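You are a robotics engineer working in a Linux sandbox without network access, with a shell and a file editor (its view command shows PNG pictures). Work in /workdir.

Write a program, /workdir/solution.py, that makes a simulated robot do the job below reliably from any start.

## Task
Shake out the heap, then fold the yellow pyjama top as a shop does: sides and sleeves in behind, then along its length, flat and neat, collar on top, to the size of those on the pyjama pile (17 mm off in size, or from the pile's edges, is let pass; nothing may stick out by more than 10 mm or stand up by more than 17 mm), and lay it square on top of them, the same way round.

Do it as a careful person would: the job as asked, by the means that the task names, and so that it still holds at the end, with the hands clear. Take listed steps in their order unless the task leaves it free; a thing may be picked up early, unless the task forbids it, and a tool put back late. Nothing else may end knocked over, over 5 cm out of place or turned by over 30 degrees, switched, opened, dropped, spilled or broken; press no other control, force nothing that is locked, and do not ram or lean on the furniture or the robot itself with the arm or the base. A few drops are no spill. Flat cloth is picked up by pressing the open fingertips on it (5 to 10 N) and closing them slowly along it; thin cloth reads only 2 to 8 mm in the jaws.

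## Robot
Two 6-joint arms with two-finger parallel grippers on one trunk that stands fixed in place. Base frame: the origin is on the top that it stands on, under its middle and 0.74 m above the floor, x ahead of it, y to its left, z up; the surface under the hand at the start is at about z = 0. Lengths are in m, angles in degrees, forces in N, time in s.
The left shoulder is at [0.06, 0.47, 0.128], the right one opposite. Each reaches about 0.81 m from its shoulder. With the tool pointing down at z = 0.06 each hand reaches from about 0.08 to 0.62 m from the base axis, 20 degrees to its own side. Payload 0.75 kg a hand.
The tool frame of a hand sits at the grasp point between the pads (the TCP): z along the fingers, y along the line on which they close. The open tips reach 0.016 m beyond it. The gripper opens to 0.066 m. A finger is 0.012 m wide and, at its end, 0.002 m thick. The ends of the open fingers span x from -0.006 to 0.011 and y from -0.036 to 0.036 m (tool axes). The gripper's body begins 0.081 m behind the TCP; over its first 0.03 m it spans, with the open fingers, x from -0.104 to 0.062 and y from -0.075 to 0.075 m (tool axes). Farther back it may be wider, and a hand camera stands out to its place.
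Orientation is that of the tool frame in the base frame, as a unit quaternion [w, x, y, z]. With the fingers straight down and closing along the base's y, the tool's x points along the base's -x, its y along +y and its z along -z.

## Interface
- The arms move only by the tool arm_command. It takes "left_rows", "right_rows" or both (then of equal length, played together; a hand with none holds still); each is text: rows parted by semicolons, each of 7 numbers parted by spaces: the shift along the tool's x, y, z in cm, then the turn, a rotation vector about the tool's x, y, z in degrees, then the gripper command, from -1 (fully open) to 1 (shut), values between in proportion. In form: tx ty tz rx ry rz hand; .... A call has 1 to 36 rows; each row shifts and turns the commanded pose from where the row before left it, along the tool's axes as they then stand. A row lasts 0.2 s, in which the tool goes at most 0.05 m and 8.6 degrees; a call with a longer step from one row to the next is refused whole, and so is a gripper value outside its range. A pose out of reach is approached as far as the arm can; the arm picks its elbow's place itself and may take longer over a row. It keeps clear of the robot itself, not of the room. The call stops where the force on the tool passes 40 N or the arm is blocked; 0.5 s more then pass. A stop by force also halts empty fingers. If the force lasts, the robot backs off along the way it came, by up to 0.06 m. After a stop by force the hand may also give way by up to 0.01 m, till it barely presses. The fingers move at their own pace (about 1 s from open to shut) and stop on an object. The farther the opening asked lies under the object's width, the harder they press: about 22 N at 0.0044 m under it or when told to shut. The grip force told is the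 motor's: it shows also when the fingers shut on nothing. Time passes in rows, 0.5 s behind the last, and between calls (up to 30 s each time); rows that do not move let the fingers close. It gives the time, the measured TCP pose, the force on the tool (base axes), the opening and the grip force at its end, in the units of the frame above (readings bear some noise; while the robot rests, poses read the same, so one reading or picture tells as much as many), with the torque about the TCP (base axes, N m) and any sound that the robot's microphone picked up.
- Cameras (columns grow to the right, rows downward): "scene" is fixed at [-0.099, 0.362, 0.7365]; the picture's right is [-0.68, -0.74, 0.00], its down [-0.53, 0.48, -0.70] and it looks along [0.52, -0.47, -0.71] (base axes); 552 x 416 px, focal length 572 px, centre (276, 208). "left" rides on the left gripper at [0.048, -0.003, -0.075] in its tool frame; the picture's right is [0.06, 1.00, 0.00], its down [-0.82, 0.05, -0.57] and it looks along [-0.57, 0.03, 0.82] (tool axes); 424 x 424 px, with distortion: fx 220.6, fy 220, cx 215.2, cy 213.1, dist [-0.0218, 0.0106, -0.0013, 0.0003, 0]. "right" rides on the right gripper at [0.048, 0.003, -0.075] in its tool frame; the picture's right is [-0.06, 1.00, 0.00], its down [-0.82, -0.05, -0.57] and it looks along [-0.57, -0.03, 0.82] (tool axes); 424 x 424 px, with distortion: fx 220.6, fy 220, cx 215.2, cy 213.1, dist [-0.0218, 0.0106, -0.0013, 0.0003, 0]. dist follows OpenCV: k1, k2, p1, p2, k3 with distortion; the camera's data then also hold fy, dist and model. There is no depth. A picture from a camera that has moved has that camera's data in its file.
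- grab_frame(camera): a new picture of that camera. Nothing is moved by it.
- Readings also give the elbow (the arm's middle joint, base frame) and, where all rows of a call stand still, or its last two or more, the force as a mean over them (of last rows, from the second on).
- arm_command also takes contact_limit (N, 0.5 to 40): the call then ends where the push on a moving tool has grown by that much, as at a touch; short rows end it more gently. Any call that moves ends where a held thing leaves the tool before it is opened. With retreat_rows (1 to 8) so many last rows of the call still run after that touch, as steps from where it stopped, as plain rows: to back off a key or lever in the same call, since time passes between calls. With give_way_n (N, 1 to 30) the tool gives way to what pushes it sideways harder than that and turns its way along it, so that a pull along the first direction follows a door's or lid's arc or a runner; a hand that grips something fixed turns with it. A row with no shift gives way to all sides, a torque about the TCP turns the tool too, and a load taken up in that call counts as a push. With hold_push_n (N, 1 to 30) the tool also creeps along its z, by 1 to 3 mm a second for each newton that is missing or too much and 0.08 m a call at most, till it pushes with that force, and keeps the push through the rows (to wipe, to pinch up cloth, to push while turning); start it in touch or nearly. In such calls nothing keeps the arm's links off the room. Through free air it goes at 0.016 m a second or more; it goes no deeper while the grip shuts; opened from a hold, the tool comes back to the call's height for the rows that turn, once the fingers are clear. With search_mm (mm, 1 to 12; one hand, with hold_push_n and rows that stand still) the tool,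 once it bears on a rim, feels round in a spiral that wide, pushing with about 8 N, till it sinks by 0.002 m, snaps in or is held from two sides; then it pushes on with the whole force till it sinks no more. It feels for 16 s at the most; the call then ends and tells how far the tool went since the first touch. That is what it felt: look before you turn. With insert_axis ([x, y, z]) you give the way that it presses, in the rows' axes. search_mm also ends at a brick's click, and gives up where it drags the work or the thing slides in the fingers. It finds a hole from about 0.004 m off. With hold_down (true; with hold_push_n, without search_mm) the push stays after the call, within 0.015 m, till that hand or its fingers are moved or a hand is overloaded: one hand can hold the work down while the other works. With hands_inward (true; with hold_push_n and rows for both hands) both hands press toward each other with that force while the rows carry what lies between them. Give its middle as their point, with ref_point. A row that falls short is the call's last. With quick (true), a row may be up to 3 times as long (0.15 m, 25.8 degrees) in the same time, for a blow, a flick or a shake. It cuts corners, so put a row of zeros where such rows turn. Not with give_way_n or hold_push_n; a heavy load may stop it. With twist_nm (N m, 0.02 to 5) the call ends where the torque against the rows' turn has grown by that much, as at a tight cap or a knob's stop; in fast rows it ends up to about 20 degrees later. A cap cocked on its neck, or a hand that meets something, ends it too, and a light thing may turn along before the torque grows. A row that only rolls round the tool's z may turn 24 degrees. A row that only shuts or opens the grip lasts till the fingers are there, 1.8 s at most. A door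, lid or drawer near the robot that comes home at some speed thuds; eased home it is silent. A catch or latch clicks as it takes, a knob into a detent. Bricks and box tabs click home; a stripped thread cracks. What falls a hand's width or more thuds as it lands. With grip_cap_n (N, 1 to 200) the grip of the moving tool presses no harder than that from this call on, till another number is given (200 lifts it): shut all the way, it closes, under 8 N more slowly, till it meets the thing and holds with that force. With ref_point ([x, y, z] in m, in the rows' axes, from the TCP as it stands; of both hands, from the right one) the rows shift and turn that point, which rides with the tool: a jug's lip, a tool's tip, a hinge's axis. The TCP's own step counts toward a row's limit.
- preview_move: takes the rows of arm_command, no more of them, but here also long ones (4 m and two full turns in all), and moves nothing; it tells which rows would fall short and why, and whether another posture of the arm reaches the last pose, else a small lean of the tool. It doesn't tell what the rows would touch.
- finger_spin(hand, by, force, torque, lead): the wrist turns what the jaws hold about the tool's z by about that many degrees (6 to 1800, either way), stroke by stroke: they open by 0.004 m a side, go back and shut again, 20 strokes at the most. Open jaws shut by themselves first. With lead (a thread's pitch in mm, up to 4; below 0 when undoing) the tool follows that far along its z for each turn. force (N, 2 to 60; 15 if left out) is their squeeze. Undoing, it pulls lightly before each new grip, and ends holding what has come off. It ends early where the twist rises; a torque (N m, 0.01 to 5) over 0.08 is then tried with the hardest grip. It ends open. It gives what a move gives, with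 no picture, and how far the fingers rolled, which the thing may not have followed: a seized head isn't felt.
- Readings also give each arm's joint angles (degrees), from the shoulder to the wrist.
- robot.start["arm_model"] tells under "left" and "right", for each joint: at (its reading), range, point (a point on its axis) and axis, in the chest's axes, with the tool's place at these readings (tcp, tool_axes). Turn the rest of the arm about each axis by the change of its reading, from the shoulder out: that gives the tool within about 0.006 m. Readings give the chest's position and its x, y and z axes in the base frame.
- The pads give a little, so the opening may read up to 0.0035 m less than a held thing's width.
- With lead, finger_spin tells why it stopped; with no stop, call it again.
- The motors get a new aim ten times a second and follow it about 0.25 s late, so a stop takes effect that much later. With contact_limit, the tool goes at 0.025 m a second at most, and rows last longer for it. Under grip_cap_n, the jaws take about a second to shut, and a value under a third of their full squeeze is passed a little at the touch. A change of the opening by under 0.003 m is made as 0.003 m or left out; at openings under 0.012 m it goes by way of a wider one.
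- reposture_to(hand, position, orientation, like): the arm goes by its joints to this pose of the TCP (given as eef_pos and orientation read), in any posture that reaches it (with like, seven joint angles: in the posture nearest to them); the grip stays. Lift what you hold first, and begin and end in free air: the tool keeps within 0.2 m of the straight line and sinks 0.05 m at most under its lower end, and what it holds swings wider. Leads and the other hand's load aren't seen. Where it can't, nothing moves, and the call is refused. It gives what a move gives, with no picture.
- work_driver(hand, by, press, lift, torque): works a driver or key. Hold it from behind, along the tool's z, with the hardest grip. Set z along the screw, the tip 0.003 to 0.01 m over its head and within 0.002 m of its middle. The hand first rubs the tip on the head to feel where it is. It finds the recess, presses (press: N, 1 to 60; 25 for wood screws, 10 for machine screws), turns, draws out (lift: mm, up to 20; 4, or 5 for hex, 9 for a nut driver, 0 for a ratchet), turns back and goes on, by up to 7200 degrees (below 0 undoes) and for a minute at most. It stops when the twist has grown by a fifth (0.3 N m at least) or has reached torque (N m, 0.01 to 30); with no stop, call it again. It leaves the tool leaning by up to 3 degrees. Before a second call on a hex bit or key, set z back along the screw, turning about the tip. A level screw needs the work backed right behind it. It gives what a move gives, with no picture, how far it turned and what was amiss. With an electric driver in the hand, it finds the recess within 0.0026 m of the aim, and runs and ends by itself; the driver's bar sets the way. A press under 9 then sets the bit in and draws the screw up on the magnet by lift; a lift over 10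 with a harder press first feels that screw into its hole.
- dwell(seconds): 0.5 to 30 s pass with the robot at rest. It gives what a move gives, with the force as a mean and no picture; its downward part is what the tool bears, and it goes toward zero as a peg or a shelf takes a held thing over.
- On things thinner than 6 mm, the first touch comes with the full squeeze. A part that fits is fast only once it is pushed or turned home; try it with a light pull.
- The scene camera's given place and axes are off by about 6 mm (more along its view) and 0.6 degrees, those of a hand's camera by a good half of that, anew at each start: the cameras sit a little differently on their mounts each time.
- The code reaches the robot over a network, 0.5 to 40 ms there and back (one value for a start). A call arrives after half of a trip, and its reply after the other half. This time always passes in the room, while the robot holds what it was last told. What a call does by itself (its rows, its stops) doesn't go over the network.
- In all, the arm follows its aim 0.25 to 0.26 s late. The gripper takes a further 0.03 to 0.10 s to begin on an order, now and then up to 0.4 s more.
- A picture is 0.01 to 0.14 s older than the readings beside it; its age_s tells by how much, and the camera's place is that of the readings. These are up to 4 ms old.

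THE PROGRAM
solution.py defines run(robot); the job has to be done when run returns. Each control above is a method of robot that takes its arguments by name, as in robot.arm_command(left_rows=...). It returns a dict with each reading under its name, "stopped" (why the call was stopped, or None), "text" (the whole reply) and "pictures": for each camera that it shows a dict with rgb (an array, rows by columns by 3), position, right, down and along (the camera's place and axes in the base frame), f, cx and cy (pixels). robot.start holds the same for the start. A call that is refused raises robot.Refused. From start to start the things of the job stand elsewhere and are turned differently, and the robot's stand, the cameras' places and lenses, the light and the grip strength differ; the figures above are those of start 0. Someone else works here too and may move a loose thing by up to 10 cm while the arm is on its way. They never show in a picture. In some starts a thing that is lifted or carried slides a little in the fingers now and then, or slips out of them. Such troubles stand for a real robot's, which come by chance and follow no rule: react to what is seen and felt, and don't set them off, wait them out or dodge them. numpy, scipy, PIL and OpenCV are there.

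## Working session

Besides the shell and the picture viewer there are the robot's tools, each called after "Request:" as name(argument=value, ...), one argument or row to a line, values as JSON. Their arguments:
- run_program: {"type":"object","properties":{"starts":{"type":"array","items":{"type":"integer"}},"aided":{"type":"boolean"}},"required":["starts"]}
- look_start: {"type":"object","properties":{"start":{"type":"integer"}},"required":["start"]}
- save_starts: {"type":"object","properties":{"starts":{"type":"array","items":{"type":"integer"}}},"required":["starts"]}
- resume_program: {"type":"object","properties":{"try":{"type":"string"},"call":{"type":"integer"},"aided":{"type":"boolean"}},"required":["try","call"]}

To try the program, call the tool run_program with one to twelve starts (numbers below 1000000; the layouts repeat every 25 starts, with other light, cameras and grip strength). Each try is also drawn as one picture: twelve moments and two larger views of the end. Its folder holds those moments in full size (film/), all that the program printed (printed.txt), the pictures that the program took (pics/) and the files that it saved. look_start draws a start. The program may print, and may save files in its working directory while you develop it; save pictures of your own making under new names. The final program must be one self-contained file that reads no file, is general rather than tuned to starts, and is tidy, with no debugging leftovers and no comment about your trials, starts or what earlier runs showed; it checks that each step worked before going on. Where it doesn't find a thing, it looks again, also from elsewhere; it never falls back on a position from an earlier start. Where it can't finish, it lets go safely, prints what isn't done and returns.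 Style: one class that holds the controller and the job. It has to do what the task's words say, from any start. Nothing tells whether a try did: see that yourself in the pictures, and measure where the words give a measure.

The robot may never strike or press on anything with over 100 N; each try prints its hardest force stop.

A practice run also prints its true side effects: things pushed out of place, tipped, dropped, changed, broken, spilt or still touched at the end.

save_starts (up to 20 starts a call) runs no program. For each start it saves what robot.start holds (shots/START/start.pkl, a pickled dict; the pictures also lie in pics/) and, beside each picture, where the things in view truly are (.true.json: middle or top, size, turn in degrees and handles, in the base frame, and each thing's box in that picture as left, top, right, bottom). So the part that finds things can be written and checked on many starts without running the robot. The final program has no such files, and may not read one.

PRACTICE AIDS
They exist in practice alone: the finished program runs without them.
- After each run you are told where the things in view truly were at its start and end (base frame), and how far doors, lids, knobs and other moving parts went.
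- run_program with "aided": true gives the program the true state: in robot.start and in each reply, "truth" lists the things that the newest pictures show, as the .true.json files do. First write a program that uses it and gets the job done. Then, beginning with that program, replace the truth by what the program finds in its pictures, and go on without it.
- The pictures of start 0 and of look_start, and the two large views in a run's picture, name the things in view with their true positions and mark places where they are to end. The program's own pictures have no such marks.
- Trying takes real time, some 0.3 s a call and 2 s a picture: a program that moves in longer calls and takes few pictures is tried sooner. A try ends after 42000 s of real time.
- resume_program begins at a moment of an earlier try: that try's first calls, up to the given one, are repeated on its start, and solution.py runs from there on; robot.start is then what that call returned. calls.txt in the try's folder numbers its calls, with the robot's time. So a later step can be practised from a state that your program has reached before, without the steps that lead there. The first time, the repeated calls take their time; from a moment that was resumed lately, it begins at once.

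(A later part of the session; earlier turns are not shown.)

```bash
cd /workdir/dev; sed -n 1,420p job.py
```

```text
class Job:
    """Drives the two arms and their cameras through the job."""

    def __init__(self, robot):
        self.robot, self.reply = robot, robot.start
        self.errors = {camera: np.zeros(12) for camera in HANDS + ("scene",)}
        self.sent = {hand: self.reading(hand) for hand in HANDS}
        self.opening = {hand: FULL_OPENING for hand in HANDS}
        self.pressed = set()  # Hands whose aim has shifted by pressing or by being held back.
        self.cloth = None  # The top as last seen, until it is touched.
        self.free_end = 0.0  # The heading toward the end of the top that the hands did not hold last.
        self.home = self.pile = None  # Where the pile belongs, and where it is.
        self.excess = 0.0  # How much wider than meant this top tends to come out.
        self.undone = "shaking out the heap"

    # ---- Arms. Plans are made in true poses; the arms are told, and read, poses that carry their joints' errors.

    def reading(self, hand):
        return vec(*self.reply[hand + "_eef_pos"]), Rotation.from_quat(np.roll(self.reply[hand + "_orientation"], -1)).as_matrix()

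    def with_errors(self, hand, pose, sign):
        return forward_kinematics(hand, inverse_kinematics(hand, *pose) + sign * np.degrees(self.errors[hand][:6]))[:2]

    def aim(self, hand):
        """The true pose that the hand was last sent to."""
        return self.with_errors(hand, self.sent[hand], 1)

    def tips(self, hand):
        """Where the fingertips truly are."""
        p, R = self.with_errors(hand, self.reading(hand), 1)
        return p + TIP * R[:, 2]

    def here(self, hand):
        """The fingertips' place and the axes that the hand was last sent to."""
        p, R = self.aim(hand)
        return p + TIP * R[:, 2], R

    def gap(self, hand):
        return self.reply[hand + "_finger_gap"]

    def send(self, paths, **options):
        """Plays a list of true poses with openings per hand; returns why it was stopped, if it was."""
        reach = 3 if options.get("quick") else 1
        rows, ends = {hand: [] for hand in paths}, {hand: [] for hand in paths}
        last = {hand: self.sent[hand] for hand in paths}
        for steps in zip(*paths.values()):
            goals = {hand: self.with_errors(hand, step[:2], -1) for hand, step in zip(paths, steps)}
            parts = max(rows_between(last[hand], goals[hand], 0.0495 * reach, 8.5 * reach) for hand in paths)
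            for hand, step in zip(paths, steps):
                for p, R in [between(last[hand], goals[hand], k / parts) for k in range(1, parts + 1)]:
                    q, S = last[hand]
                    numbers = (*(100 * (p - q) @ S), *np.degrees(rotvec(S.T @ R)), 1 - 2 * step[2] / FULL_OPENING)
                    rows[hand].append(" ".join(f"{number:.4f}" for number in numbers))
                    ends[hand].append(((p, R), step[2]))
                    last[hand] = p, R
        for first in range(0, max(map(len, rows.values())), 36):
            self.reply = self.robot.arm_command(**{hand + "_rows": "; ".join(rows[hand][first:first + 36]) for hand in paths}, **options)
            for hand in paths:
                self.sent[hand], self.opening[hand] = ends[hand][first:first + 36][-1]
                if astray(self.reading(hand)[0], self.sent[hand][0]):
                    self.sent[hand] = self.reading(hand)
                    self.pressed.add(hand)
            if self.reply["stopped"]:
                self.sent.update({hand: self.reading(hand) for hand in paths})
                return self.reply["stopped"]
        return None

    def route(self, legs, start=None):
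        """Poses, row by row, along straight legs; raises where an arm cannot follow or the hands come too near.

        A leg maps hands to (fingertip position, axes, opening), and may hold a "pace" (m a row) and a least number of "rows".
        """
        hands = [hand for hand in HANDS if any(hand in leg for leg in legs)]
        now = {hand: (start or {}).get(hand) or (*self.aim(hand), self.opening[hand]) for hand in HANDS}
        paths = {hand: [] for hand in hands}
        for leg in legs:
            goals = dict(now)
            rolls = {hand: inverse_kinematics(hand, *now[hand][:2])[5] for hand in hands}
            for lean in range(0, 45, 4):
                for hand in set(hands) & set(leg):
                    tips, R, opening = leg[hand]
                    goals[hand] = (*reaching(hand, tips, turn(along(-90 * SIDE[hand] - 90), lean) @ R, rolls[hand]), opening)
                if clearance(goals["left"][:2], goals["right"][:2]) > 0.03:
                    break
            count = max(leg.get("rows", 1), *(rows_between(now[hand], goals[hand], leg.get("pace", 0.047), 8.2 * max(1, leg.get("pace", 0) / 0.05))
                                              for hand in hands))
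            for hand in hands:
                for k in range(1, count + 1):
                    p, R = between(now[hand], goals[hand], k / count)
                    R = leant_into_reach(hand, p, R, 0.2, rolls[hand])
                    rolls[hand] = inverse_kinematics(hand, p, R)[5]
                    paths[hand].append((p, R, goals[hand][2]))
            now = goals
        if not self.apart(paths):
            raise RuntimeError("the hands would meet")
        return paths

    def apart(self, paths):
        """Whether the hands keep clear of each other, or else come no nearer than they are."""
        count, least = max(map(len, paths.values())), np.clip(clearance(*map(self.aim, HANDS)) - 0.003, 0.0, 0.015)
        left, right = (paths.get(hand) or [self.aim(hand)] * count for hand in HANDS)
        return all(np.linalg.norm(a[0] - b[0]) > 0.45 or clearance(a[:2], b[:2]) > least for a, b in zip(left, right))

    def move(self, *legs, **options):
        return self.send(self.route(legs), **options)

    def swing(self, goals, parted=False):
        """Takes empty hands through free air, by their joints, to (TCP, axes, opening)."""
        ends = {hand: (inverse_kinematics(hand, *self.aim(hand)), inverse_kinematics(hand, *goal[:2])) for hand, goal in goals.items()}

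        def poses(hand, count):
            return [forward_kinematics(hand, off_the_wall(hand, q))[:2] for q in np.linspace(*ends[hand], count + 1)]

        count = max(1, *(math.ceil(1.05 * sum(rows_between(a, b, 0.00495, 0.85) for a, b in zip(way, way[1:])) / 10)
                         for way in (poses(hand, 4) for hand in goals)))
        paths = {hand: [(*pose, goals[hand][2]) for pose in poses(hand, count)[1:]] for hand in goals}
        if len(paths) == 2 and not self.apart(paths):
            first = next((hand for hand in HANDS if self.apart({hand: paths[hand]})), None)
            if first:
                self.swing({first: goals[first]})
                return self.swing({OTHER[first]: goals[OTHER[first]]})
            if parted:
                raise RuntimeError("the hands would meet")
            away = 0.07 * unit(self.here("left")[0] - self.here("right")[0])
            self.move({hand: (self.here(hand)[0] + SIDE[hand] * away + 0.05 * UP, self.here(hand)[1], self.opening[hand]) for hand in HANDS})
            return self.swing(goals, parted=True)
        if self.send(paths):
            raise RuntimeError("a hand was held up on its way")
        for hand in goals:
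            if hand in self.pressed or np.linalg.norm(self.reading(hand)[0] - self.sent[hand][0]) > 0.02:
                self.settle(hand)

    # ---- Cameras.

    def take(self, camera):
        picture = dict(self.robot.grab_frame(camera=camera)["pictures"][camera], camera=camera)
        picture["position"], picture["axes"] = vec(*picture["position"]), camera_axes(picture)
        if camera in HANDS:
            picture["joints"] = vec(*self.reply[camera + "_joint angles"])[[0, 1, 3, 4, 5, 6]] * JOINT_SIGN[camera]
        return picture

    def placed(self, picture):
        picture["place"], picture["view"] = corrected_camera(picture, self.errors[picture["camera"]])
        picture["layers"] = colour_layers(picture)
        return picture

    def view_from(self, views):
        """Pictures from poses (TCP, axes) of one hand or both."""
        self.swing({hand: (*pose, FULL_OPENING) for hand, pose in views.items()})
        return [self.take(hand) for hand in views]

    def park(self, *hands):
        self.swing({hand: (*view_pose(hand, vec(0.33, 0.33 * SIDE[hand], 0.34), vec(0.33, 0.0, 0.0)), FULL_OPENING) for hand in hands})

    def settle(self, hand):
        """Restates the hand's aim outright, as pressing shifts it by an amount that is not told."""
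        p, R = self.sent[hand]
        orientation = np.roll(Rotation.from_matrix(R).as_quat(), 1).tolist()
        with contextlib.suppress(self.robot.Refused):
            self.reply = self.robot.reposture_to(hand=hand, position=p.tolist(), orientation=orientation,
                                                 like=list(self.reply[hand + "_joint angles"]))
            self.pressed.discard(hand)

    def take_bearings(self):
        """Looks at the table from many sides, and finds the errors of the joints from what the pictures have in common."""
        pictures = []
        for rounds in range(3):
            for hand in HANDS:
                self.park(*HANDS)
                for pose in bearing_views(hand, rounds):
                    pictures += self.view_from({hand: pose})
                pictures.append(self.take("scene"))
            self.errors, support = calibrate(pictures)
            if min(support[hand] for hand in HANDS) > 500:
                return [self.placed(picture) for picture in pictures if picture["camera"] in HANDS]
        raise RuntimeError("the cameras show too little to take their bearings from")

    def survey(self, centre, radius=0.25, level=0.0):
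        """Pictures of the table round a centre, by both hands."""
        pictures, height = [], min(0.38, level + 0.05 + 1.3 * radius)
        for ahead, across in ((-1, -0.3), (0, 0.3), (1, 0.0)):
            pictures += self.view_from({
                hand: view_pose(hand, vec(centre[0] - 0.03 + 0.4 * ahead * radius, centre[1] + (0.09 + 0.32 * radius) * SIDE[hand], height),
                                vec(centre[0] + 0.55 * ahead * radius, centre[1] - across * radius * SIDE[hand], level))
                for hand in HANDS})
        return [self.placed(picture) for picture in pictures]

    def look_down(self, centre, level):
        """Pictures by the right hand from all round a place that is too far for the left."""
        pictures = []
        for ahead, across in ((-0.1, 0.0), (0.0, 0.09), (-0.02, -0.1), (0.05, 0.0)):
            target = vec(centre[0], centre[1], level)
            pictures += self.view_from({"right": view_pose("right", target + (ahead, across, 0.25), target)})
        return [self.placed(picture) for picture in pictures]

    def look(self, centre, radius, height, level=0.0):
        """The top as it lies now, outlined at a height; where it is not all in view, looks from elsewhere too."""
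        pictures = self.survey(centre, radius, level)
        self.cloth = cloth_in(pictures, height)
        for elsewhere in ((0.35, 0.05), (0.35, -0.2), (0.35, 0.25)):
            if not self.cloth["whole"]:
                pictures += self.survey(elsewhere)
                self.cloth = cloth_in(pictures, height)
        if area(self.cloth["patch"]) < LEAST_AREA:
            raise RuntimeError("the yellow top is not to be seen")
        return self.cloth

    # ---- Taking hold of cloth, carrying it and letting it go.

    def pinch(self, grasps, style=EDGE_PINCH, goals=None, level=0.0, doubt=0.0):
        """Presses the open fingertips on the cloth and closes them along it, and again close by after a miss.

        A grasp is (point of the edge, direction into the cloth), on a surface at `level` or up to `doubt` higher.
        Returns how far from the edge each hand holds.
        """
        grasps = {hand: (edge + (level + doubt) * UP, inward) for hand, (edge, inward) in grasps.items()}
        axes, poses = pinch_axes(grasps, style.depth * style.sweep, style.tilt, goals), {}
        for hand, (edge, inward) in grasps.items():
            closing = axes[hand][:, 1] * np.sign(axes[hand][:, 1] @ inward)
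            inward, sweep = unit(closing * (1, 1, 0)), style.opening / 2 * closing * (1, 1, -1)
            poses[hand] = edge + style.depth * inward - sweep + 0.005 * UP, inward, style.sweep * sweep
        self.swing({hand: (*reaching(hand, poses[hand][0] + 0.12 * UP, R), style.opening) for hand, R in axes.items()})
        cloth, self.cloth = self.cloth, None
        if cloth and not doubt and bared(cloth, [self.placed(self.take(hand)) for hand in grasps]) > 0.002:
            raise RuntimeError("the top has been moved")
        self.move({hand: (poses[hand][0] + 0.025 * UP, R, style.opening) for hand, R in axes.items()})
        if any(astray(self.tips(hand), poses[hand][0] + 0.025 * UP) for hand in axes):
            raise RuntimeError("a hand does not get to the cloth")
        depths = {}
        for hand, R in axes.items():
            centre, inward, sweep = poses[hand]
            for deeper, aside, least in style.tries:
                tips = centre + deeper * inward + aside * np.cross(UP, inward)
                self.move({hand: (tips + 0.016 * UP, R, style.opening)}, {"rows": 2, hand: (tips, R, style.opening)})
                self.press_and_close(hand, sweep, doubt)
                if least <= self.gap(hand) < 0.02:
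                    depths[hand] = style.depth + deeper
                    break
                place, opening = self.here(hand)[0], self.gap(hand) + 0.02
                self.move({hand: (place, R, opening)}, {hand: (place + 0.02 * UP, R, opening)})
            else:
                raise RuntimeError("the fingers get no hold on the cloth")
        return depths

    def press_and_close(self, hand, shift, doubt):
        (p, R), opening = self.aim(hand), self.opening[hand]
        count = max(6, round(opening / 0.0075))
        path = [(p, R, opening)] * (5 + round(doubt / 0.004))
        path += [(p + min(k, count) / count * shift, R, opening * max(0, 1 - (k - 1) / count)) for k in range(1, count + 3)]
        self.pressed.add(hand)
        if self.send({hand: path}, hold_push_n=PRESS, insert_axis=(-R[2]).round(4).tolist()):
            self.send({hand: [(*self.aim(hand), 0.0)]})
        else:
            p, R = self.sent[hand]
            self.sent[hand] = vec(p[0], p[1], self.reading(hand)[0][2] - 0.005), R

    def holds(self, hand):
        return self.opening[hand] < 0.01 and self.gap(hand) > 0.0006

    def carry(self, *legs, **options):
        paths = self.route(legs)
        if self.send(paths, **options) or not all(map(self.holds, paths)):
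            raise RuntimeError("the cloth has slipped or caught")

    def shifted(self, shift, hands=HANDS):
        """A leg that moves shut hands alike."""
        return {"rows": 2, **{hand: (self.here(hand)[0] + shift, self.here(hand)[1], 0.0) for hand in hands}}

    def let_go(self, aways, opening=0.035, rise=0.04):
        """Opens the fingers and draws them away and up."""
        now = {hand: self.here(hand) for hand in aways}
        self.move({hand: (p, R, opening) for hand, (p, R) in now.items()},
                  {"rows": 2, "pace": 0.02, **{hand: (p + aways[hand] + rise * UP, R, opening) for hand, (p, R) in now.items()}},
                  {hand: (p + aways[hand] + 0.12 * UP, R, opening) for hand, (p, R) in now.items()})

    def put_down(self):
        """Lowers whatever the hands still hold, trailing it if it hangs, and takes them up, open."""
        holding = [hand for hand in HANDS if self.holds(hand)]
        for hand in HANDS:
            if hand not in holding and (self.opening[hand] < 0.01 or self.here(hand)[0][2] < 0.1):
                with contextlib.suppress(RuntimeError):
                    self.let_go({hand: 0.03 * SIDE[hand] * along(90)})
                    self.park(hand)
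        if holding:
            middle = np.mean([self.here(hand)[0] for hand in holding], 0)
            if middle[2] > 0.2:
                middle[:2], shift = (0.5 if middle[0] < 0.35 else 0.2, 0.07), -middle
            else:
                shift = -middle
            middle[2] = min(middle[2], 0.025 + self.level_at(middle))
            with contextlib.suppress(RuntimeError):
                self.move(self.shifted(middle + shift, holding))
            self.send({hand: [(*self.aim(hand), 0.035)] for hand in holding})
            with contextlib.suppress(RuntimeError):
                self.let_go({hand: 0.0 for hand in holding})
            self.put_down()

    def persist(self, look, act):
        """Looks, and acts on what is seen; after a miss or a slip lets go and does both again."""
        for last in (False, False, True):
            seen = look()
            try:
                act(seen)
                return seen
            except RuntimeError as trouble:
                if last:
                    raise
                print(f"While {self.undone}, {trouble}.")
                self.put_down()

    def pair(self, centre, span, axes, facing=0.0, **more):
        """A leg that takes the shut hands to either side of a point, turned together to face a heading."""
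        return {**more, **{hand: (vec(*centre) + SIDE[hand] * span / 2 * along(facing + 90), turn(UP, facing) @ axes[hand], 0.0)
                           for hand in HANDS}}

    def take_end(self, end, left_side, half, goal, facing_there=0.0):
        """Pinches a square end with both hands, the left one on the given side of it, so that they can take it to a goal.

        Returns the hands' axes as for facing straight ahead, the heading they face, and how deep they hold.
        """
        facing = wrapped(end["heading"] + 90 - 90 * left_side)
        depths = self.pinch({hand: (spot(end, 0.0, left_side * SIDE[hand] * half), along(end["heading"])) for hand in HANDS},
                            goals={hand: (vec(*goal[:2], 0) + SIDE[hand] * half * along(facing_there + 90), facing_there - facing)
                                   for hand in HANDS})
        return {hand: turn(UP, -facing) @ self.here(hand)[1] for hand in HANDS}, facing, depths

    def hang(self, centre, span, axes, facing):
        """Lifts the cloth until it hangs free, and turns it to face straight ahead."""
        turning = ((1, 0.0, 0.14), (0.7, 0.03, 0.26), (0.35, 0.05, 0.36)) if abs(facing) > 45 else ()
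        self.carry(self.shifted(0.05 * UP), *(self.pair((0.34, y, z), span, axes, share * facing) for share, y, z in turning),
                   self.pair(centre, span, axes))

    def shake(self, centre, span, axes):
        self.carry(*(self.pair(centre + ahead * along(0), span, axes, pace=0.15) for ahead in (0.06, -0.06, 0.06, -0.06, 0.0)), quick=True)

    # ---- The pile. Only the right arm reaches it where it belongs, so it is slid to the middle for the laying on, and back.

    def level_at(self, point, margin=0.02):
        """The height of what lies under a point or within a margin of it: the pile or the table."""
        over = self.pile and np.all(np.abs(seen_from(self.pile, point)) < vec(self.pile["length"], self.pile["width"]) / 2 + margin)
        return PILE_TOP if over else 0.0

    def find_pile(self, expected):
        """Looks at the pile from close by; where it is not as expected, searches within the right arm's reach."""
        places = [vec(x, y, 0) for y in (-0.38, -0.12) for x in (0.25, 0.45)]
        for place in ([expected["middle"]] if expected else []) + places:
            for _ in range(2):
                pile = pile_in(self.look_down(place, PILE_TOP))
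                if pile is None:
                    break
                if pile["fit"] > 0.75 and np.linalg.norm(pile["middle"] - place) < 0.06:
                    return pile
                place = pile["middle"]
        raise RuntimeError("the pile is not to be seen")

    def find_stack(self, expected):
        """The pile's pose, going by the yellow top that lies on it."""
        for place in (expected["middle"], (expected["middle"] + self.home["middle"]) / 2, vec(0.35, -0.2, 0)):
            patch = cloth_in(self.look_down(place, PILE_TOP), PILE_TOP + 0.014)["patch"]
            end = area(patch) > 0.03 and square_end(patch, expected["width"], 0.15, expected["heading"])
            if end:
                return dict(expected, middle=spot(end, end["length"] / 2, 0), heading=end["heading"])
        raise RuntimeError("the top is not to be seen on the pile")

    def slide(self, goal):
        """Slides the pile along an arc toward a goal pose, with two open fingertips against its side."""
        way, planned = possible_way(self.pile, goal)
        for hand, poses in planned:
            self.park(*HANDS)
            (start, first), back = poses[0], unit(poses[-2][0] - poses[-1][0])
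            self.swing({hand: (*reaching(hand, start + 0.14 * UP, first), FULL_OPENING)})
            stopped = (self.move({hand: (start + 0.02 * UP, first, FULL_OPENING)}, {"rows": 2, hand: (start, first, FULL_OPENING)})
                       or self.move(*({"pace": 0.014, hand: (p, R, FULL_OPENING)} for p, R in poses[1:])))
            place, R = self.here(hand)
            self.move({hand: (place + 0.025 * back + 0.01 * UP, R, FULL_OPENING)}, {hand: (place + 0.03 * back + 0.14 * UP, R, FULL_OPENING)})
            if stopped:
                break
        self.pile = slid(self.pile, way)

    def bring_pile(self, goal, find):
        """Slides the pile to a goal pose, again where it is seen to have fallen short."""
        for _ in range(3):
            if near(self.pile, goal):
                return
            self.slide(goal)
            self.pile = find(self.pile)
        if not near(self.pile, goal):
            raise RuntimeError("the pile does not slide as it should")

    # ---- Shaking out and laying flat.

    def see_heap(self, earlier):
        cloth = cloth_in(earlier, 0.02)
        centre = centre_of(self.look(centre_of(cloth["patch"]) if cloth["whole"] else (0.33, 0.0), 0.25, 0.02)["patch"])
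        pictures = self.survey(centre, 0.15)
        sharp, rough = footprint(earlier + pictures), footprint(pictures)
        self.cloth = dict(self.cloth, patch=sharp if area(sharp) > 0.7 * area(rough) else rough, height=0.006)
        return self.cloth["patch"]

    def spread_heap(self, patch):
        """Takes the heap by the cuffs that poke out at its far ends, shakes it out and lays it down."""
        ends = dict(zip(HANDS, sorted(far_ends(patch), key=lambda end: -end[1])))
        inward = {hand: tip_of(patch, end) for hand, end in ends.items()}
        self.pinch({hand: (ends[hand] + 0.018 * inward[hand], np.cross(UP, inward[hand])) for hand in HANDS}, CUFF_PINCH)
        axes = {hand: turn_to(inward[hand], 90) @ self.here(hand)[1] for hand in HANDS}
        self.carry(self.shifted(0.06 * UP))
        y, span = 0.04, 0.43
        try:
            self.carry(self.pair((0.33, y, 0.25), 0.30, axes), self.pair((0.38, y, 0.45), span, axes))
            self.shake(vec(0.38, y, 0.45), span, axes)
            self.carry(*(self.pair((x, y, z), span, axes) for x, z in ((0.58, 0.38), (0.55, 0.31), (0.21, 0.02))))
            self.let_go({hand: 0.03 * SIDE[hand] * along(90) for hand in HANDS})
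        except RuntimeError:
            self.put_down()

    def see_tangle(self):
        """The top however it lies, on the table or on the pile."""
        centre = centre_of(self.look((0.36, 0.0), 0.25, 0.008)["patch"])
        if self.level_at(centre, 0.04):
            self.park("left")
```

```bash
cd /workdir/dev; sed -n 420,790p job.py
```

```text
            self.park("left")
            close = cloth_in(self.look_down((centre + self.pile["middle"]) / 2, PILE_TOP), PILE_TOP + 0.012)
            if area(close["patch"]) > LEAST_AREA:
                self.cloth = close
        return self.cloth["patch"]

    def fetch(self, patch):
        """Takes the top, wherever it lies, by one end with one hand, shakes it and trails it over the open table."""
        end = extreme(patch, self.free_end + 25.0)
        inward, hand = tip_of(patch, end, 0.06), "left" if np.linalg.norm(end - SHOULDER["left"]) < 0.74 else "right"
        lowest, highest = (self.level_at(end + 0.03 * inward, margin) for margin in (-0.01, 0.04))
        self.free_end += 100.0
        self.park(*HANDS)
        self.pinch({hand: (end, inward)}, TOP_LAYER_PINCH, level=lowest, doubt=highest - lowest + 0.02)
        self.free_end, (place, R), top = 0.0, self.here(hand), vec(0.44, 0.12 + 0.1 * SIDE[hand], 0.48)
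        self.carry(self.shifted(0.06 * UP, [hand]), {hand: ((place + top) / 2 + 0.08 * UP, R, 0.0)}, {hand: (top, R, 0.0)})
        self.carry(*({"pace": 0.15, hand: (top + ahead * along(0), R, 0.0)} for ahead in (0.06, -0.06, 0.06, -0.06, 0.0)), quick=True)
        self.carry(*({"pace": 0.04, hand: (p, R, 0.0)} for p in (top + (0.1, 0, -0.08), vec(0.2, 0.12, 0.02))))
        self.let_go({hand: -0.025 * along(0)})
        self.check_clear(self.see_tangle())

    def check_clear(self, patch):
        if any(self.level_at(point, 0.01) for point in outline(patch)[::10]):
            raise RuntimeError("the top lies against the pile")

    def shake_open(self, patch, heading):
        """Takes the top by its two corners toward a heading; stretches and shakes it, and lays it so that its other end falls open."""
        self.check_clear(patch)
        ends = min((dict(zip(HANDS, order)) for order in itertools.permutations(corners_toward(patch, heading))),
                   key=lambda ends: max(np.linalg.norm(ends[hand] - SHOULDER[hand]) for hand in HANDS))
        apart = ends["left"] - ends["right"]
        facing, span = wrapped(heading_of(apart) - 90), np.clip(np.linalg.norm(apart) - 0.03, 0.12, 0.42)
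        self.pinch({hand: (end, tip_of(patch, end)) for hand, end in ends.items()}, LOOSE_PINCH,
                   {hand: (vec(0.3, 0.1 + SIDE[hand] * span / 2, 0), -facing) for hand in HANDS}, doubt=0.02)
        axes = {hand: upright(turn(UP, -facing) @ self.here(hand)[1]) for hand in HANDS}
        centre = vec(0.4, 0.08, 0.46)
        self.hang(centre, span, axes, facing)
        self.shake(centre, span, axes)
        if span < BODY_WIDTH - 0.03:
            self.move(self.pair(centre, BODY_WIDTH - 0.02, axes), contact_limit=9)
            span = np.linalg.norm(self.tips("left") - self.tips("right")) - 0.01
            self.shake(centre, span, axes)
        self.carry(*(self.pair((x, 0.09, z), span, axes, pace=0.04) for x, z in ((0.56, 0.42), (0.55, 0.36), (0.2, 0.02))))
        self.let_go({hand: -0.025 * along(0) for hand in HANDS})
        self.free_end = 0.0

    def lay_by_hem(self, top, left_side, hem_far):
        """Hangs the top from its hem, shakes it and lays it along the table, clear of the pile."""
        half, y = top["width"] / 2 - 0.016, np.clip(self.home["outline"][:, 1].max() + 0.296, 0.045, 0.062 if hem_far else 0.1)
        span, (first, last, way) = 2 * half + 0.012, (0.097, 0.535, 1) if hem_far else (0.62, 0.18, -1)
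        axes, facing, _ = self.take_end(top, left_side, half, (min(first, last), y))
        if abs(facing) > 45:
            axes = {hand: upright(axes[hand]) for hand in HANDS}
        centre = vec(0.3 if hem_far else 0.45, y, 0.47)
        self.hang(centre, span, axes, facing)
        self.shake(centre, span, axes)
        self.carry(self.pair((first, y, 0.45), span, axes, rows=7), self.pair((first, y, 0.45), span, axes, rows=3),
                   self.pair((first + way * 0.03, y, 0.4), span, axes, rows=2),
                   self.pair((last - way * 0.03, y, 0.035), span, axes, pace=0.04), self.pair((last, y, 0.008), span, axes, rows=2))
        self.let_go({hand: 0.025 * way * along(0) for hand in HANDS})
        self.free_end = 180.0 if hem_far else 0.0

    def lay_across(self, top, left_side):
        """Puts the hem down a quarter turn round, where each hand can take the corner that the other had."""
        half = top["width"] / 2 - 0.016
        axes, facing, _ = self.take_end(top, left_side, half, (0.34, 0.1), -90.0)
        axes, span = {hand: upright(axes[hand]) for hand in HANDS}, 2 * half + 0.012
        turning = ((0.08, 0.43, -30), (0.13, 0.44, -60), (0.2, 0.42, -90), (0.17, 0.33, -90), (0.2, 0.19, -90), (0.02, 0.03, -90))
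        self.carry(self.shifted(0.05 * UP), self.pair((0.36, 0.05, 0.36), span, axes, facing),
                   *(self.pair((0.34, y, z), span, axes, heading) for y, z, heading in turning),
                   self.pair((0.34, -0.01, 0.01), span, axes, -90, rows=2))
        self.let_go({hand: 0.025 * along(-90) for hand in HANDS})
        self.free_end = 90.0

    def smooth_sleeve(self, top, side):
        """Holds the body down with one hand and strokes a sleeve outward with the other, which turns back a curled cuff."""
        hand = hand_for(top, side)
        holder, level = OTHER[hand], 0.01 * UP
        start, goal, hold = spot(top, 0.345, 0.115 * side), spot(top, 0.305, 0.27 * side), spot(top, 0.345, -0.085 * side)
        spots, openings = {hand: start, holder: hold}, {hand: 0.03, holder: 0.05}
        axes = pinch_axes({hand: (start, np.cross(UP, goal - start)), holder: (hold, along(top["heading"]))})

        def leg(places, **more):
            return {**more, **{each: (place, axes[each], openings[each]) for each, place in places.items()}}

        self.swing({each: (*reaching(each, spots[each] + 0.13 * UP, axes[each]), openings[each]) for each in HANDS})
        self.move(leg({each: spots[each] + 0.03 * UP for each in HANDS}), leg({holder: hold + 0.005 * UP, hand: start + level}, rows=2))
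        self.pressed.update(HANDS)
        self.send({holder: [(*self.aim(holder), openings[holder])] * 4}, hold_push_n=12, hold_down=True,
                  insert_axis=(-axes[holder][2]).round(4).tolist())
        self.move(leg({hand: 0.35 * start + 0.65 * goal + level}, pace=0.02), leg({hand: goal + 0.02 * UP}, pace=0.01))
        self.move(leg({each: self.here(each)[0] + 0.13 * UP for each in HANDS}))

    def see_top(self, laid):
        """The top by its hem, or None if no hem shows. `laid` tells how it was last put down: "along", "across" or otherwise."""
        cloth, depths = self.look((0.36, 0.05), 0.25, 0.002), {"along": 0.22, "across": 0.07}
        top = square_end(cloth["patch"], BODY_WIDTH, depths.get(laid, 0.14), self.free_end if laid in depths else None)
        if not top or top["fit"] < 0.8 or abs(top["width"] - BODY_WIDTH) > 0.035 or laid == "along" and top["length"] < FLAT_LENGTH - 0.03:
            return None
        if top["fit"] < 0.9:
            middle, width = cross_section(top["local"], 0.03)
            top = dict(top, middle=spot(top, 0.0, middle), width=np.clip(width, top["width"] - 0.06, top["width"]))
        return dict(top, face_up=area(cloth["white"]) > MOON_AREA / (2.5 if top["length"] > FLAT_LENGTH - 0.03 else 1),
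                    curled=[side for side in (1, -1) if (side * top["local"][:, 1]).max() < SLEEVE_REACH])

    def lay_anew(self, top, laid, repeats, misses):
        """Takes the top up and lays it down in the most telling way that the hands can set about; returns how it was laid.

        A way that has been repeated often, or has lately missed, yields to the next.
        """
        patch = self.cloth["patch"]
        free_end = top["heading"] if top else -90.0 if laid == "shaken" and repeats % 3 == 0 else self.free_end
        ways = [("shaken", self.shake_open, patch, heading) for heading in (free_end, free_end - 90.0)] + [("fetched", self.fetch, patch)]
        if top and (laid != "along" or repeats < (4 if top["curled"] else 8)):
            left_side = 1 if laid == "across" or top["face_up"] else -1
            facing = wrapped(top["heading"] + 90 - 90 * left_side)
            if -115 < wrapped(facing + 180) < 60:
                ways.insert(0, ("across", self.lay_across, top, -left_side))
            if abs(facing) < 115:
                ways.insert(0, ("along", self.lay_by_hem, top, left_side, abs(top["heading"]) < 135))
        for way in ways[min(max(0, misses - 1), len(ways) - 1):]:
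            try:
                way[1](*way[2:])
                return way[0]
            except RuntimeError:
                if self.cloth is None or way is ways[-1]:
                    raise

    def lay_flat(self):
        """Lays the top by its hem, one way and the other, until it lies flat, front down, with its collar toward the robot.

        Rucks show in its length, which is judged strictly at first.
        """
        laid, repeats, misses, least = None, 0, 0, FLAT_LENGTH + 0.009
        for _ in range(ROUNDS):
            try:
                top = self.see_top(laid)
                if top and laid == "along" and top["curled"]:
                    for side in top["curled"]:
                        self.smooth_sleeve(top, side)
                    top = self.see_top(laid)
                if top and laid == "along" and ready_to_fold(top):
                    if top["length"] > least:
                        return top
                    least -= 0.005
                before, laid = laid, self.lay_anew(top, laid, repeats, misses)
                repeats, misses = 1 + repeats * (laid == before), 0
            except RuntimeError as trouble:
                print(f"While {self.undone}, {trouble}.")
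                laid, misses = None, misses + 1
                self.put_down()
        raise RuntimeError("the top does not come to lie flat")

    # ---- Folding.

    def fold_point(self, top, side, start, goal, rise, level):
        """Pinches the edge at (length, aside) on one side, and lays that point of the edge at the goal."""
        hand, inward = hand_for(top, side), -side * along(top["heading"] + 90)
        self.park(*HANDS)
        depth = self.pinch({hand: (spot(top, start[0], side * start[1]), inward)})[hand]
        place, R = self.here(hand)
        self.carry(*({"pace": 0.035, hand: (p, R, 0.0)} for p in arch(place, spot(top, goal[0], side * (goal[1] + depth), level), rise)))
        self.let_go({hand: 0.02 * inward}, 0.028)

    def see_sides(self, top):
        return seen_from(top, outline(self.look(spot(top, 0.21, 0), 0.22, 0.004)["patch"]))

    def fold_sides(self, top):
        """Folds the sides in over the back, first at the hem and then by the sleeves.

        What wrinkles take from the body's width comes out again later, so the folds are laid closer by that much.
        """
        width, slack = self.home["width"] - self.excess, np.clip(BODY_WIDTH - top["width"], -0.003, 0.015)
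        for side in (1, -1):
            goal = 0.025, width - HEM_ALLOWANCE - (top["width"] + slack) / 2
            self.persist(lambda: self.see_sides(top),
                         lambda local: self.fold_point(top, side, (0.025, breadth(local, side, 0.025)), goal, 0.068, 0.012))
        for side, level in ((1, 0.016), (-1, 0.022)):
            self.persist(lambda: self.see_sides(top),
                         lambda local: self.fold_point(top, side, *sleeve_fold(local, side, width - SIDE_ALLOWANCE - slack), 0.11, level))

    def see_strip(self, top):
        """The top with its sides folded in, and from close by the middle and the width of its hem."""
        strip = square_end(self.look(spot(top, 0.21, 0), 0.2, 0.009)["patch"], self.home["width"], 0.3, top["heading"])
        if not strip or strip["length"] < FLAT_LENGTH - 0.01 or not straight(strip, self.home["width"] - HEM_ALLOWANCE, 0.08):
            raise RuntimeError("the sides have not come to lie straight")
        close = footprint(self.survey(spot(strip, 0.05, 0), 0.12), 0.009)
        return dict(strip, hem=cross_section(seen_from(strip, outline(close)), 0.03))

    def fold_length(self, strip):
        """Lays the hem over toward the shoulders, midway between the sides there."""
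        lower_half = strip["length"] - self.home["length"] - EXTRA_LENGTH
        (middle, width), there = strip["hem"], cross_section(strip["local"], 2 * lower_half - 0.03)[0]
        half = width / 2 - HEM_INSET
        depths = self.take_end(dict(strip, middle=spot(strip, 0.0, middle)), -1, half, spot(strip, 0.38, 0))[2]
        held = {hand: seen_from(strip, self.tips(hand))[1] - middle - 0.003 * SIDE[hand] for hand in HANDS}
        arches = {hand: arch(self.here(hand)[0], spot(strip, 2 * lower_half - depths[hand] - 0.002, there + held[hand] - 0.002, 0.022), 0.135)
                  for hand in HANDS}
        self.carry(*({"pace": 0.04, **{hand: (p, self.here(hand)[1], 0.0) for hand, p in zip(arches, places)}} for places in zip(*arches.values())))
        self.let_go({hand: 0.01 * along(strip["heading"]) for hand in HANDS}, 0.03)

    def see_pack(self, strip):
        """The folded top by its fold, and how far from that its hem lies."""
        patch = self.look(spot(strip, 0.32, 0), 0.11, 0.014)["patch"]
        pack = square_end(patch, self.home["width"], 0.17, strip["heading"])
        if not pack or abs(pack["length"] - self.home["length"] - EXTRA_LENGTH + 0.008) > 0.02 or not straight(pack, self.home["width"], 0.06):
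            raise RuntimeError("the top has not come to the pile's size")
        meant = FULL_LENGTH - self.home["length"] - EXTRA_LENGTH - 0.006
        hem = np.clip(strip["length"] - pack["length"] - FOLD_ALLOWANCE, meant - 0.004, meant + 0.004)
        return dict(pack, hem=hem, hem_width=strip["hem"][1], outline=outline(patch))

    # ---- Laying it on the pile.

    def lay_on_pile(self, pack):
        """Lifts the folded top by all the layers of its open end, which turns its front up, and lays it on the pile from the fold on."""
        pile, length = self.pile, pack["hem"] - 0.028
        middle, width = cross_section(pack["local"], length + 0.01)
        inner = min(pack["hem_width"], width - 0.012) / 2 - 0.024
        skew = np.clip(math.degrees(math.asin(min(1.0, (width / 2 + 0.007 - inner) / 0.059))), 38, 54)
        inward = {hand: along(pack["heading"] + 180 - SIDE[hand] * skew) for hand in HANDS}
        grasps = {hand: (spot(pack, length, middle - SIDE[hand] * inner) - CORNER_PINCH.depth * inward[hand], inward[hand]) for hand in HANDS}
        self.pinch(grasps, CORNER_PINCH, {hand: (spot(pile, 0.05, 0.075 * SIDE[hand]), pile["heading"] - heading_of(grasps[hand][1]))
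                                          for hand in HANDS})
        held = {hand: seen_from(pack, self.tips(hand)) - (0, middle) for hand in HANDS}
        axes = {hand: turn(UP, -heading_of(grasps[hand][1])) @ upright(self.here(hand)[1]) for hand in HANDS}
        hang = np.mean([held[hand][0] for hand in HANDS])

        def leg(frame, ahead, high, twist=0.0, **more):
            return {"pace": 0.03, **more, **{hand: (spot(frame, ahead + held[hand][0] - hang, TAUT * SIDE[hand] - held[hand][1], high),
                                                    turn(UP, frame["heading"] + SIDE[hand] * twist) @ axes[hand], 0.0) for hand in HANDS}}

        lift = {"middle": spot(pack, hang, middle), "heading": pack["heading"] + 180}
        self.carry(self.shifted(0.04 * UP + 0.005 * along(lift["heading"])), leg(lift, 0.25 * hang, 0.65 * hang + 0.02, -skew / 2),
                   leg(lift, 0.7 * hang, hang + PILE_TOP + 0.04))
        fold = pack["length"] - SHORTENING - 1.5 * pile["length"]
        landing, last, skew = fold - LANDING, fold + hang, UNTWIST * skew
        over = leg(pile, landing - 0.005, PILE_TOP + hang + 0.03)
        self.carry(over, dict(over, rows=3))
        self.carry(leg(pile, landing + 0.005, PILE_TOP + hang - 0.005),
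                   *(leg(pile, landing + share * (last - landing), PILE_TOP + LAY_LEVEL + high * hang, share * skew)
                     for share, high in ((0.55, 0.58), (0.92, 0.12), (1, 0))),
                   leg(pile, last, PILE_TOP + LAY_LEVEL, skew, rows=2))
        self.let_go({hand: BRUSH * along(pile["heading"] + SIDE[hand] * skew) for hand in HANDS}, 0.032, 0.008)

    def look_over_edges(self, pile):
        """Pictures from right above each edge of the pile, which show truly what overhangs it at whatever height."""
        self.park("left")
        corners = vec(-1, 1, 1, 1, 1, -1, -1, -1).reshape(4, 2) * (pile["length"] / 2, pile["width"] / 2)
        cells, pictures = seen_from(pile, plan_points(0.0)) / np.abs(corners[0]), []
        for a, b in zip(corners, np.roll(corners, 1, axis=0)):
            edge = np.linspace(spot(pile, *a, PILE_TOP + 0.015), spot(pile, *b, PILE_TOP + 0.015), 9)
            points = np.vstack([edge + 0.02 * along(heading) for heading in (0, 90, 180, 270)])
            picture, = self.view_from({"right": overhead_pose("right", edge.mean(0) + 0.25 * UP, points)})
            picture["trust"] = 1 + 30 * (cells @ np.sign((a + b).round(6)) >= np.abs(cells).max(2)).astype(np.uint8)
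            pictures.append(self.placed(picture))
        return pictures

    def see_stack(self):
        """The outline of the top on the pile, as seen from the pile's middle; notes where the pile shows that it has shifted."""
        pictures = self.look_over_edges(self.pile)
        bare = largest_patch(plan(pictures, PILE_TOP - 0.002)[0][..., 1] > 0.5)
        if bare.any():
            shift = np.maximum(0.0, overhangs(self.pile, seen_from(self.pile, outline(bare))) - 0.003) @ (1, -1)
            self.pile = dict(self.pile, middle=spot(self.pile, *shift))
        self.cloth = cloth_in(pictures, PILE_TOP + 0.016)
        if area(self.cloth["white"]) < MOON_AREA / 2:
            raise RuntimeError("the top's front does not show")
        return seen_from(self.pile, outline(self.cloth["patch"]))

    def draw_out(self, local):
        """Draws the upper half by the shoulders toward the pile's end, which rolls the fold in by less, until both ends lie alike."""
        pile, ahead = self.pile, along(self.pile["heading"])
        tips, (collar, fold) = collar_tips(local), overhangs(pile, local)[0]
        short = fold - collar + 0.002
        if -0.014 < short < 0.009:
            return
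        way = (math.copysign(DRAW_SLACK, short) + short / DRAW_GAIN) * ahead
        self.park("right")
        self.pinch({hand: (spot(pile, *tips[hand]), -ahead) for hand in HANDS}, TOP_LAYER_PINCH, level=PILE_TOP + 0.006)
        arches = {hand: arch(self.tips(hand), vec(*(self.tips(hand) + way)[:2], PILE_TOP + 0.016), DRAW_RISE) for hand in HANDS}
        self.carry(*({hand: (p, self.here(hand)[1], 0.0) for hand, p in zip(arches, places)} for places in zip(*arches.values())))
        self.let_go({hand: 0.022 * ahead for hand in HANDS}, 0.03, 0.012)

    def pat(self):
        """Pats the top flat with the open fingertips."""
        self.park("right")
        for length, asides in PATS:
            spots = {hand: spot(self.pile, length, aside, PILE_TOP) for hand, aside in zip(HANDS, asides)}
            axes = pinch_axes({hand: (place, along(self.pile["heading"])) for hand, place in spots.items()})
            self.swing({hand: (*reaching(hand, place + 0.1 * UP, axes[hand]), 0.055) for hand, place in spots.items()})
            self.move(*({"rows": 3, **{hand: (place + high * UP, axes[hand], 0.055) for hand, place in spots.items()}}
                        for high in (0.045, 0.013, 0.013, 0.1)))

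    def true_up(self):
        """Draws and pats the top on the pile until it lies square with it and is of its size."""
        for _ in range(3):
            self.persist(self.see_stack, self.draw_out)
            self.pat()
            local = self.see_stack()
            fault, (longer, wider) = fault_of(self.pile, local), overhangs(self.pile, local).sum(1)
            print(f"Against the pile, the top's length is {1000 * longer:+.0f} mm and its width {1000 * wider:+.0f} mm.")
            if not fault:
                return
            if wider > MOST + 0.004:
                break
        self.excess += np.clip((wider - (LEAST + MOST) / 2) / 2, -0.005, 0.01)
        raise RuntimeError(fault)

    # ---- The job.

    def fold_and_stack(self):
        self.undone = "laying the top flat"
        top = self.lay_flat()
        self.undone = "folding the top"
        self.fold_sides(top)
        strip = self.persist(lambda: self.see_strip(top), self.fold_length)
        pack = self.see_pack(strip)
        self.undone = "laying the top on the pile"
        expected, self.pile = self.pile, self.find_pile(self.pile)
        if not near(self.pile, expected):
            self.home = self.pile
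        self.bring_pile(slid(self.pile, way_into_reach(self.pile, pack["outline"][::5])), self.find_pile)
        self.persist(lambda: self.see_pack(strip), self.lay_on_pile)
        self.true_up()

    def start_over(self):
        """Brings the top back to the open table and the pile to its place: the pile first, if the top lies on it."""
        self.undone = "shaking the top out anew"
        self.put_down()
        if all(self.level_at(point, 0.06) for point in outline(self.see_tangle())[::10]):
            with contextlib.suppress(RuntimeError):
                self.bring_pile(self.home, self.find_stack)
            self.free_end = self.pile["heading"]
        self.persist(self.see_tangle, self.fetch)
        self.pile = self.find_pile(self.pile)
        self.bring_pile(self.home, self.find_pile)

    def work(self):
        pictures = self.take_bearings()
        self.home = self.pile = self.find_pile(pile_in(pictures))
        for attempt in range(ATTEMPTS):
            try:
                if attempt:
                    self.start_over()
                else:
                    self.persist(lambda: self.see_heap(pictures), self.spread_heap)
                self.fold_and_stack()
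                break
            except RuntimeError as trouble:
                if attempt == ATTEMPTS - 1 or self.reply["time_s"] > PATIENCE:
                    raise
                print(f"While {self.undone}, {trouble}: starting over.")
        self.undone = "sliding the pile back to its place"
        self.bring_pile(self.home, self.find_stack)
        self.park(*HANDS)

    def give_up(self):
        """Lets go of the top, puts the pile back and takes the hands clear, each as far as it can be done."""
        for step in (self.put_down, lambda: self.pile and self.bring_pile(self.home, lambda expected: expected), lambda: self.park(*HANDS)):
            with contextlib.suppress(RuntimeError, self.robot.Refused):
                step()
```

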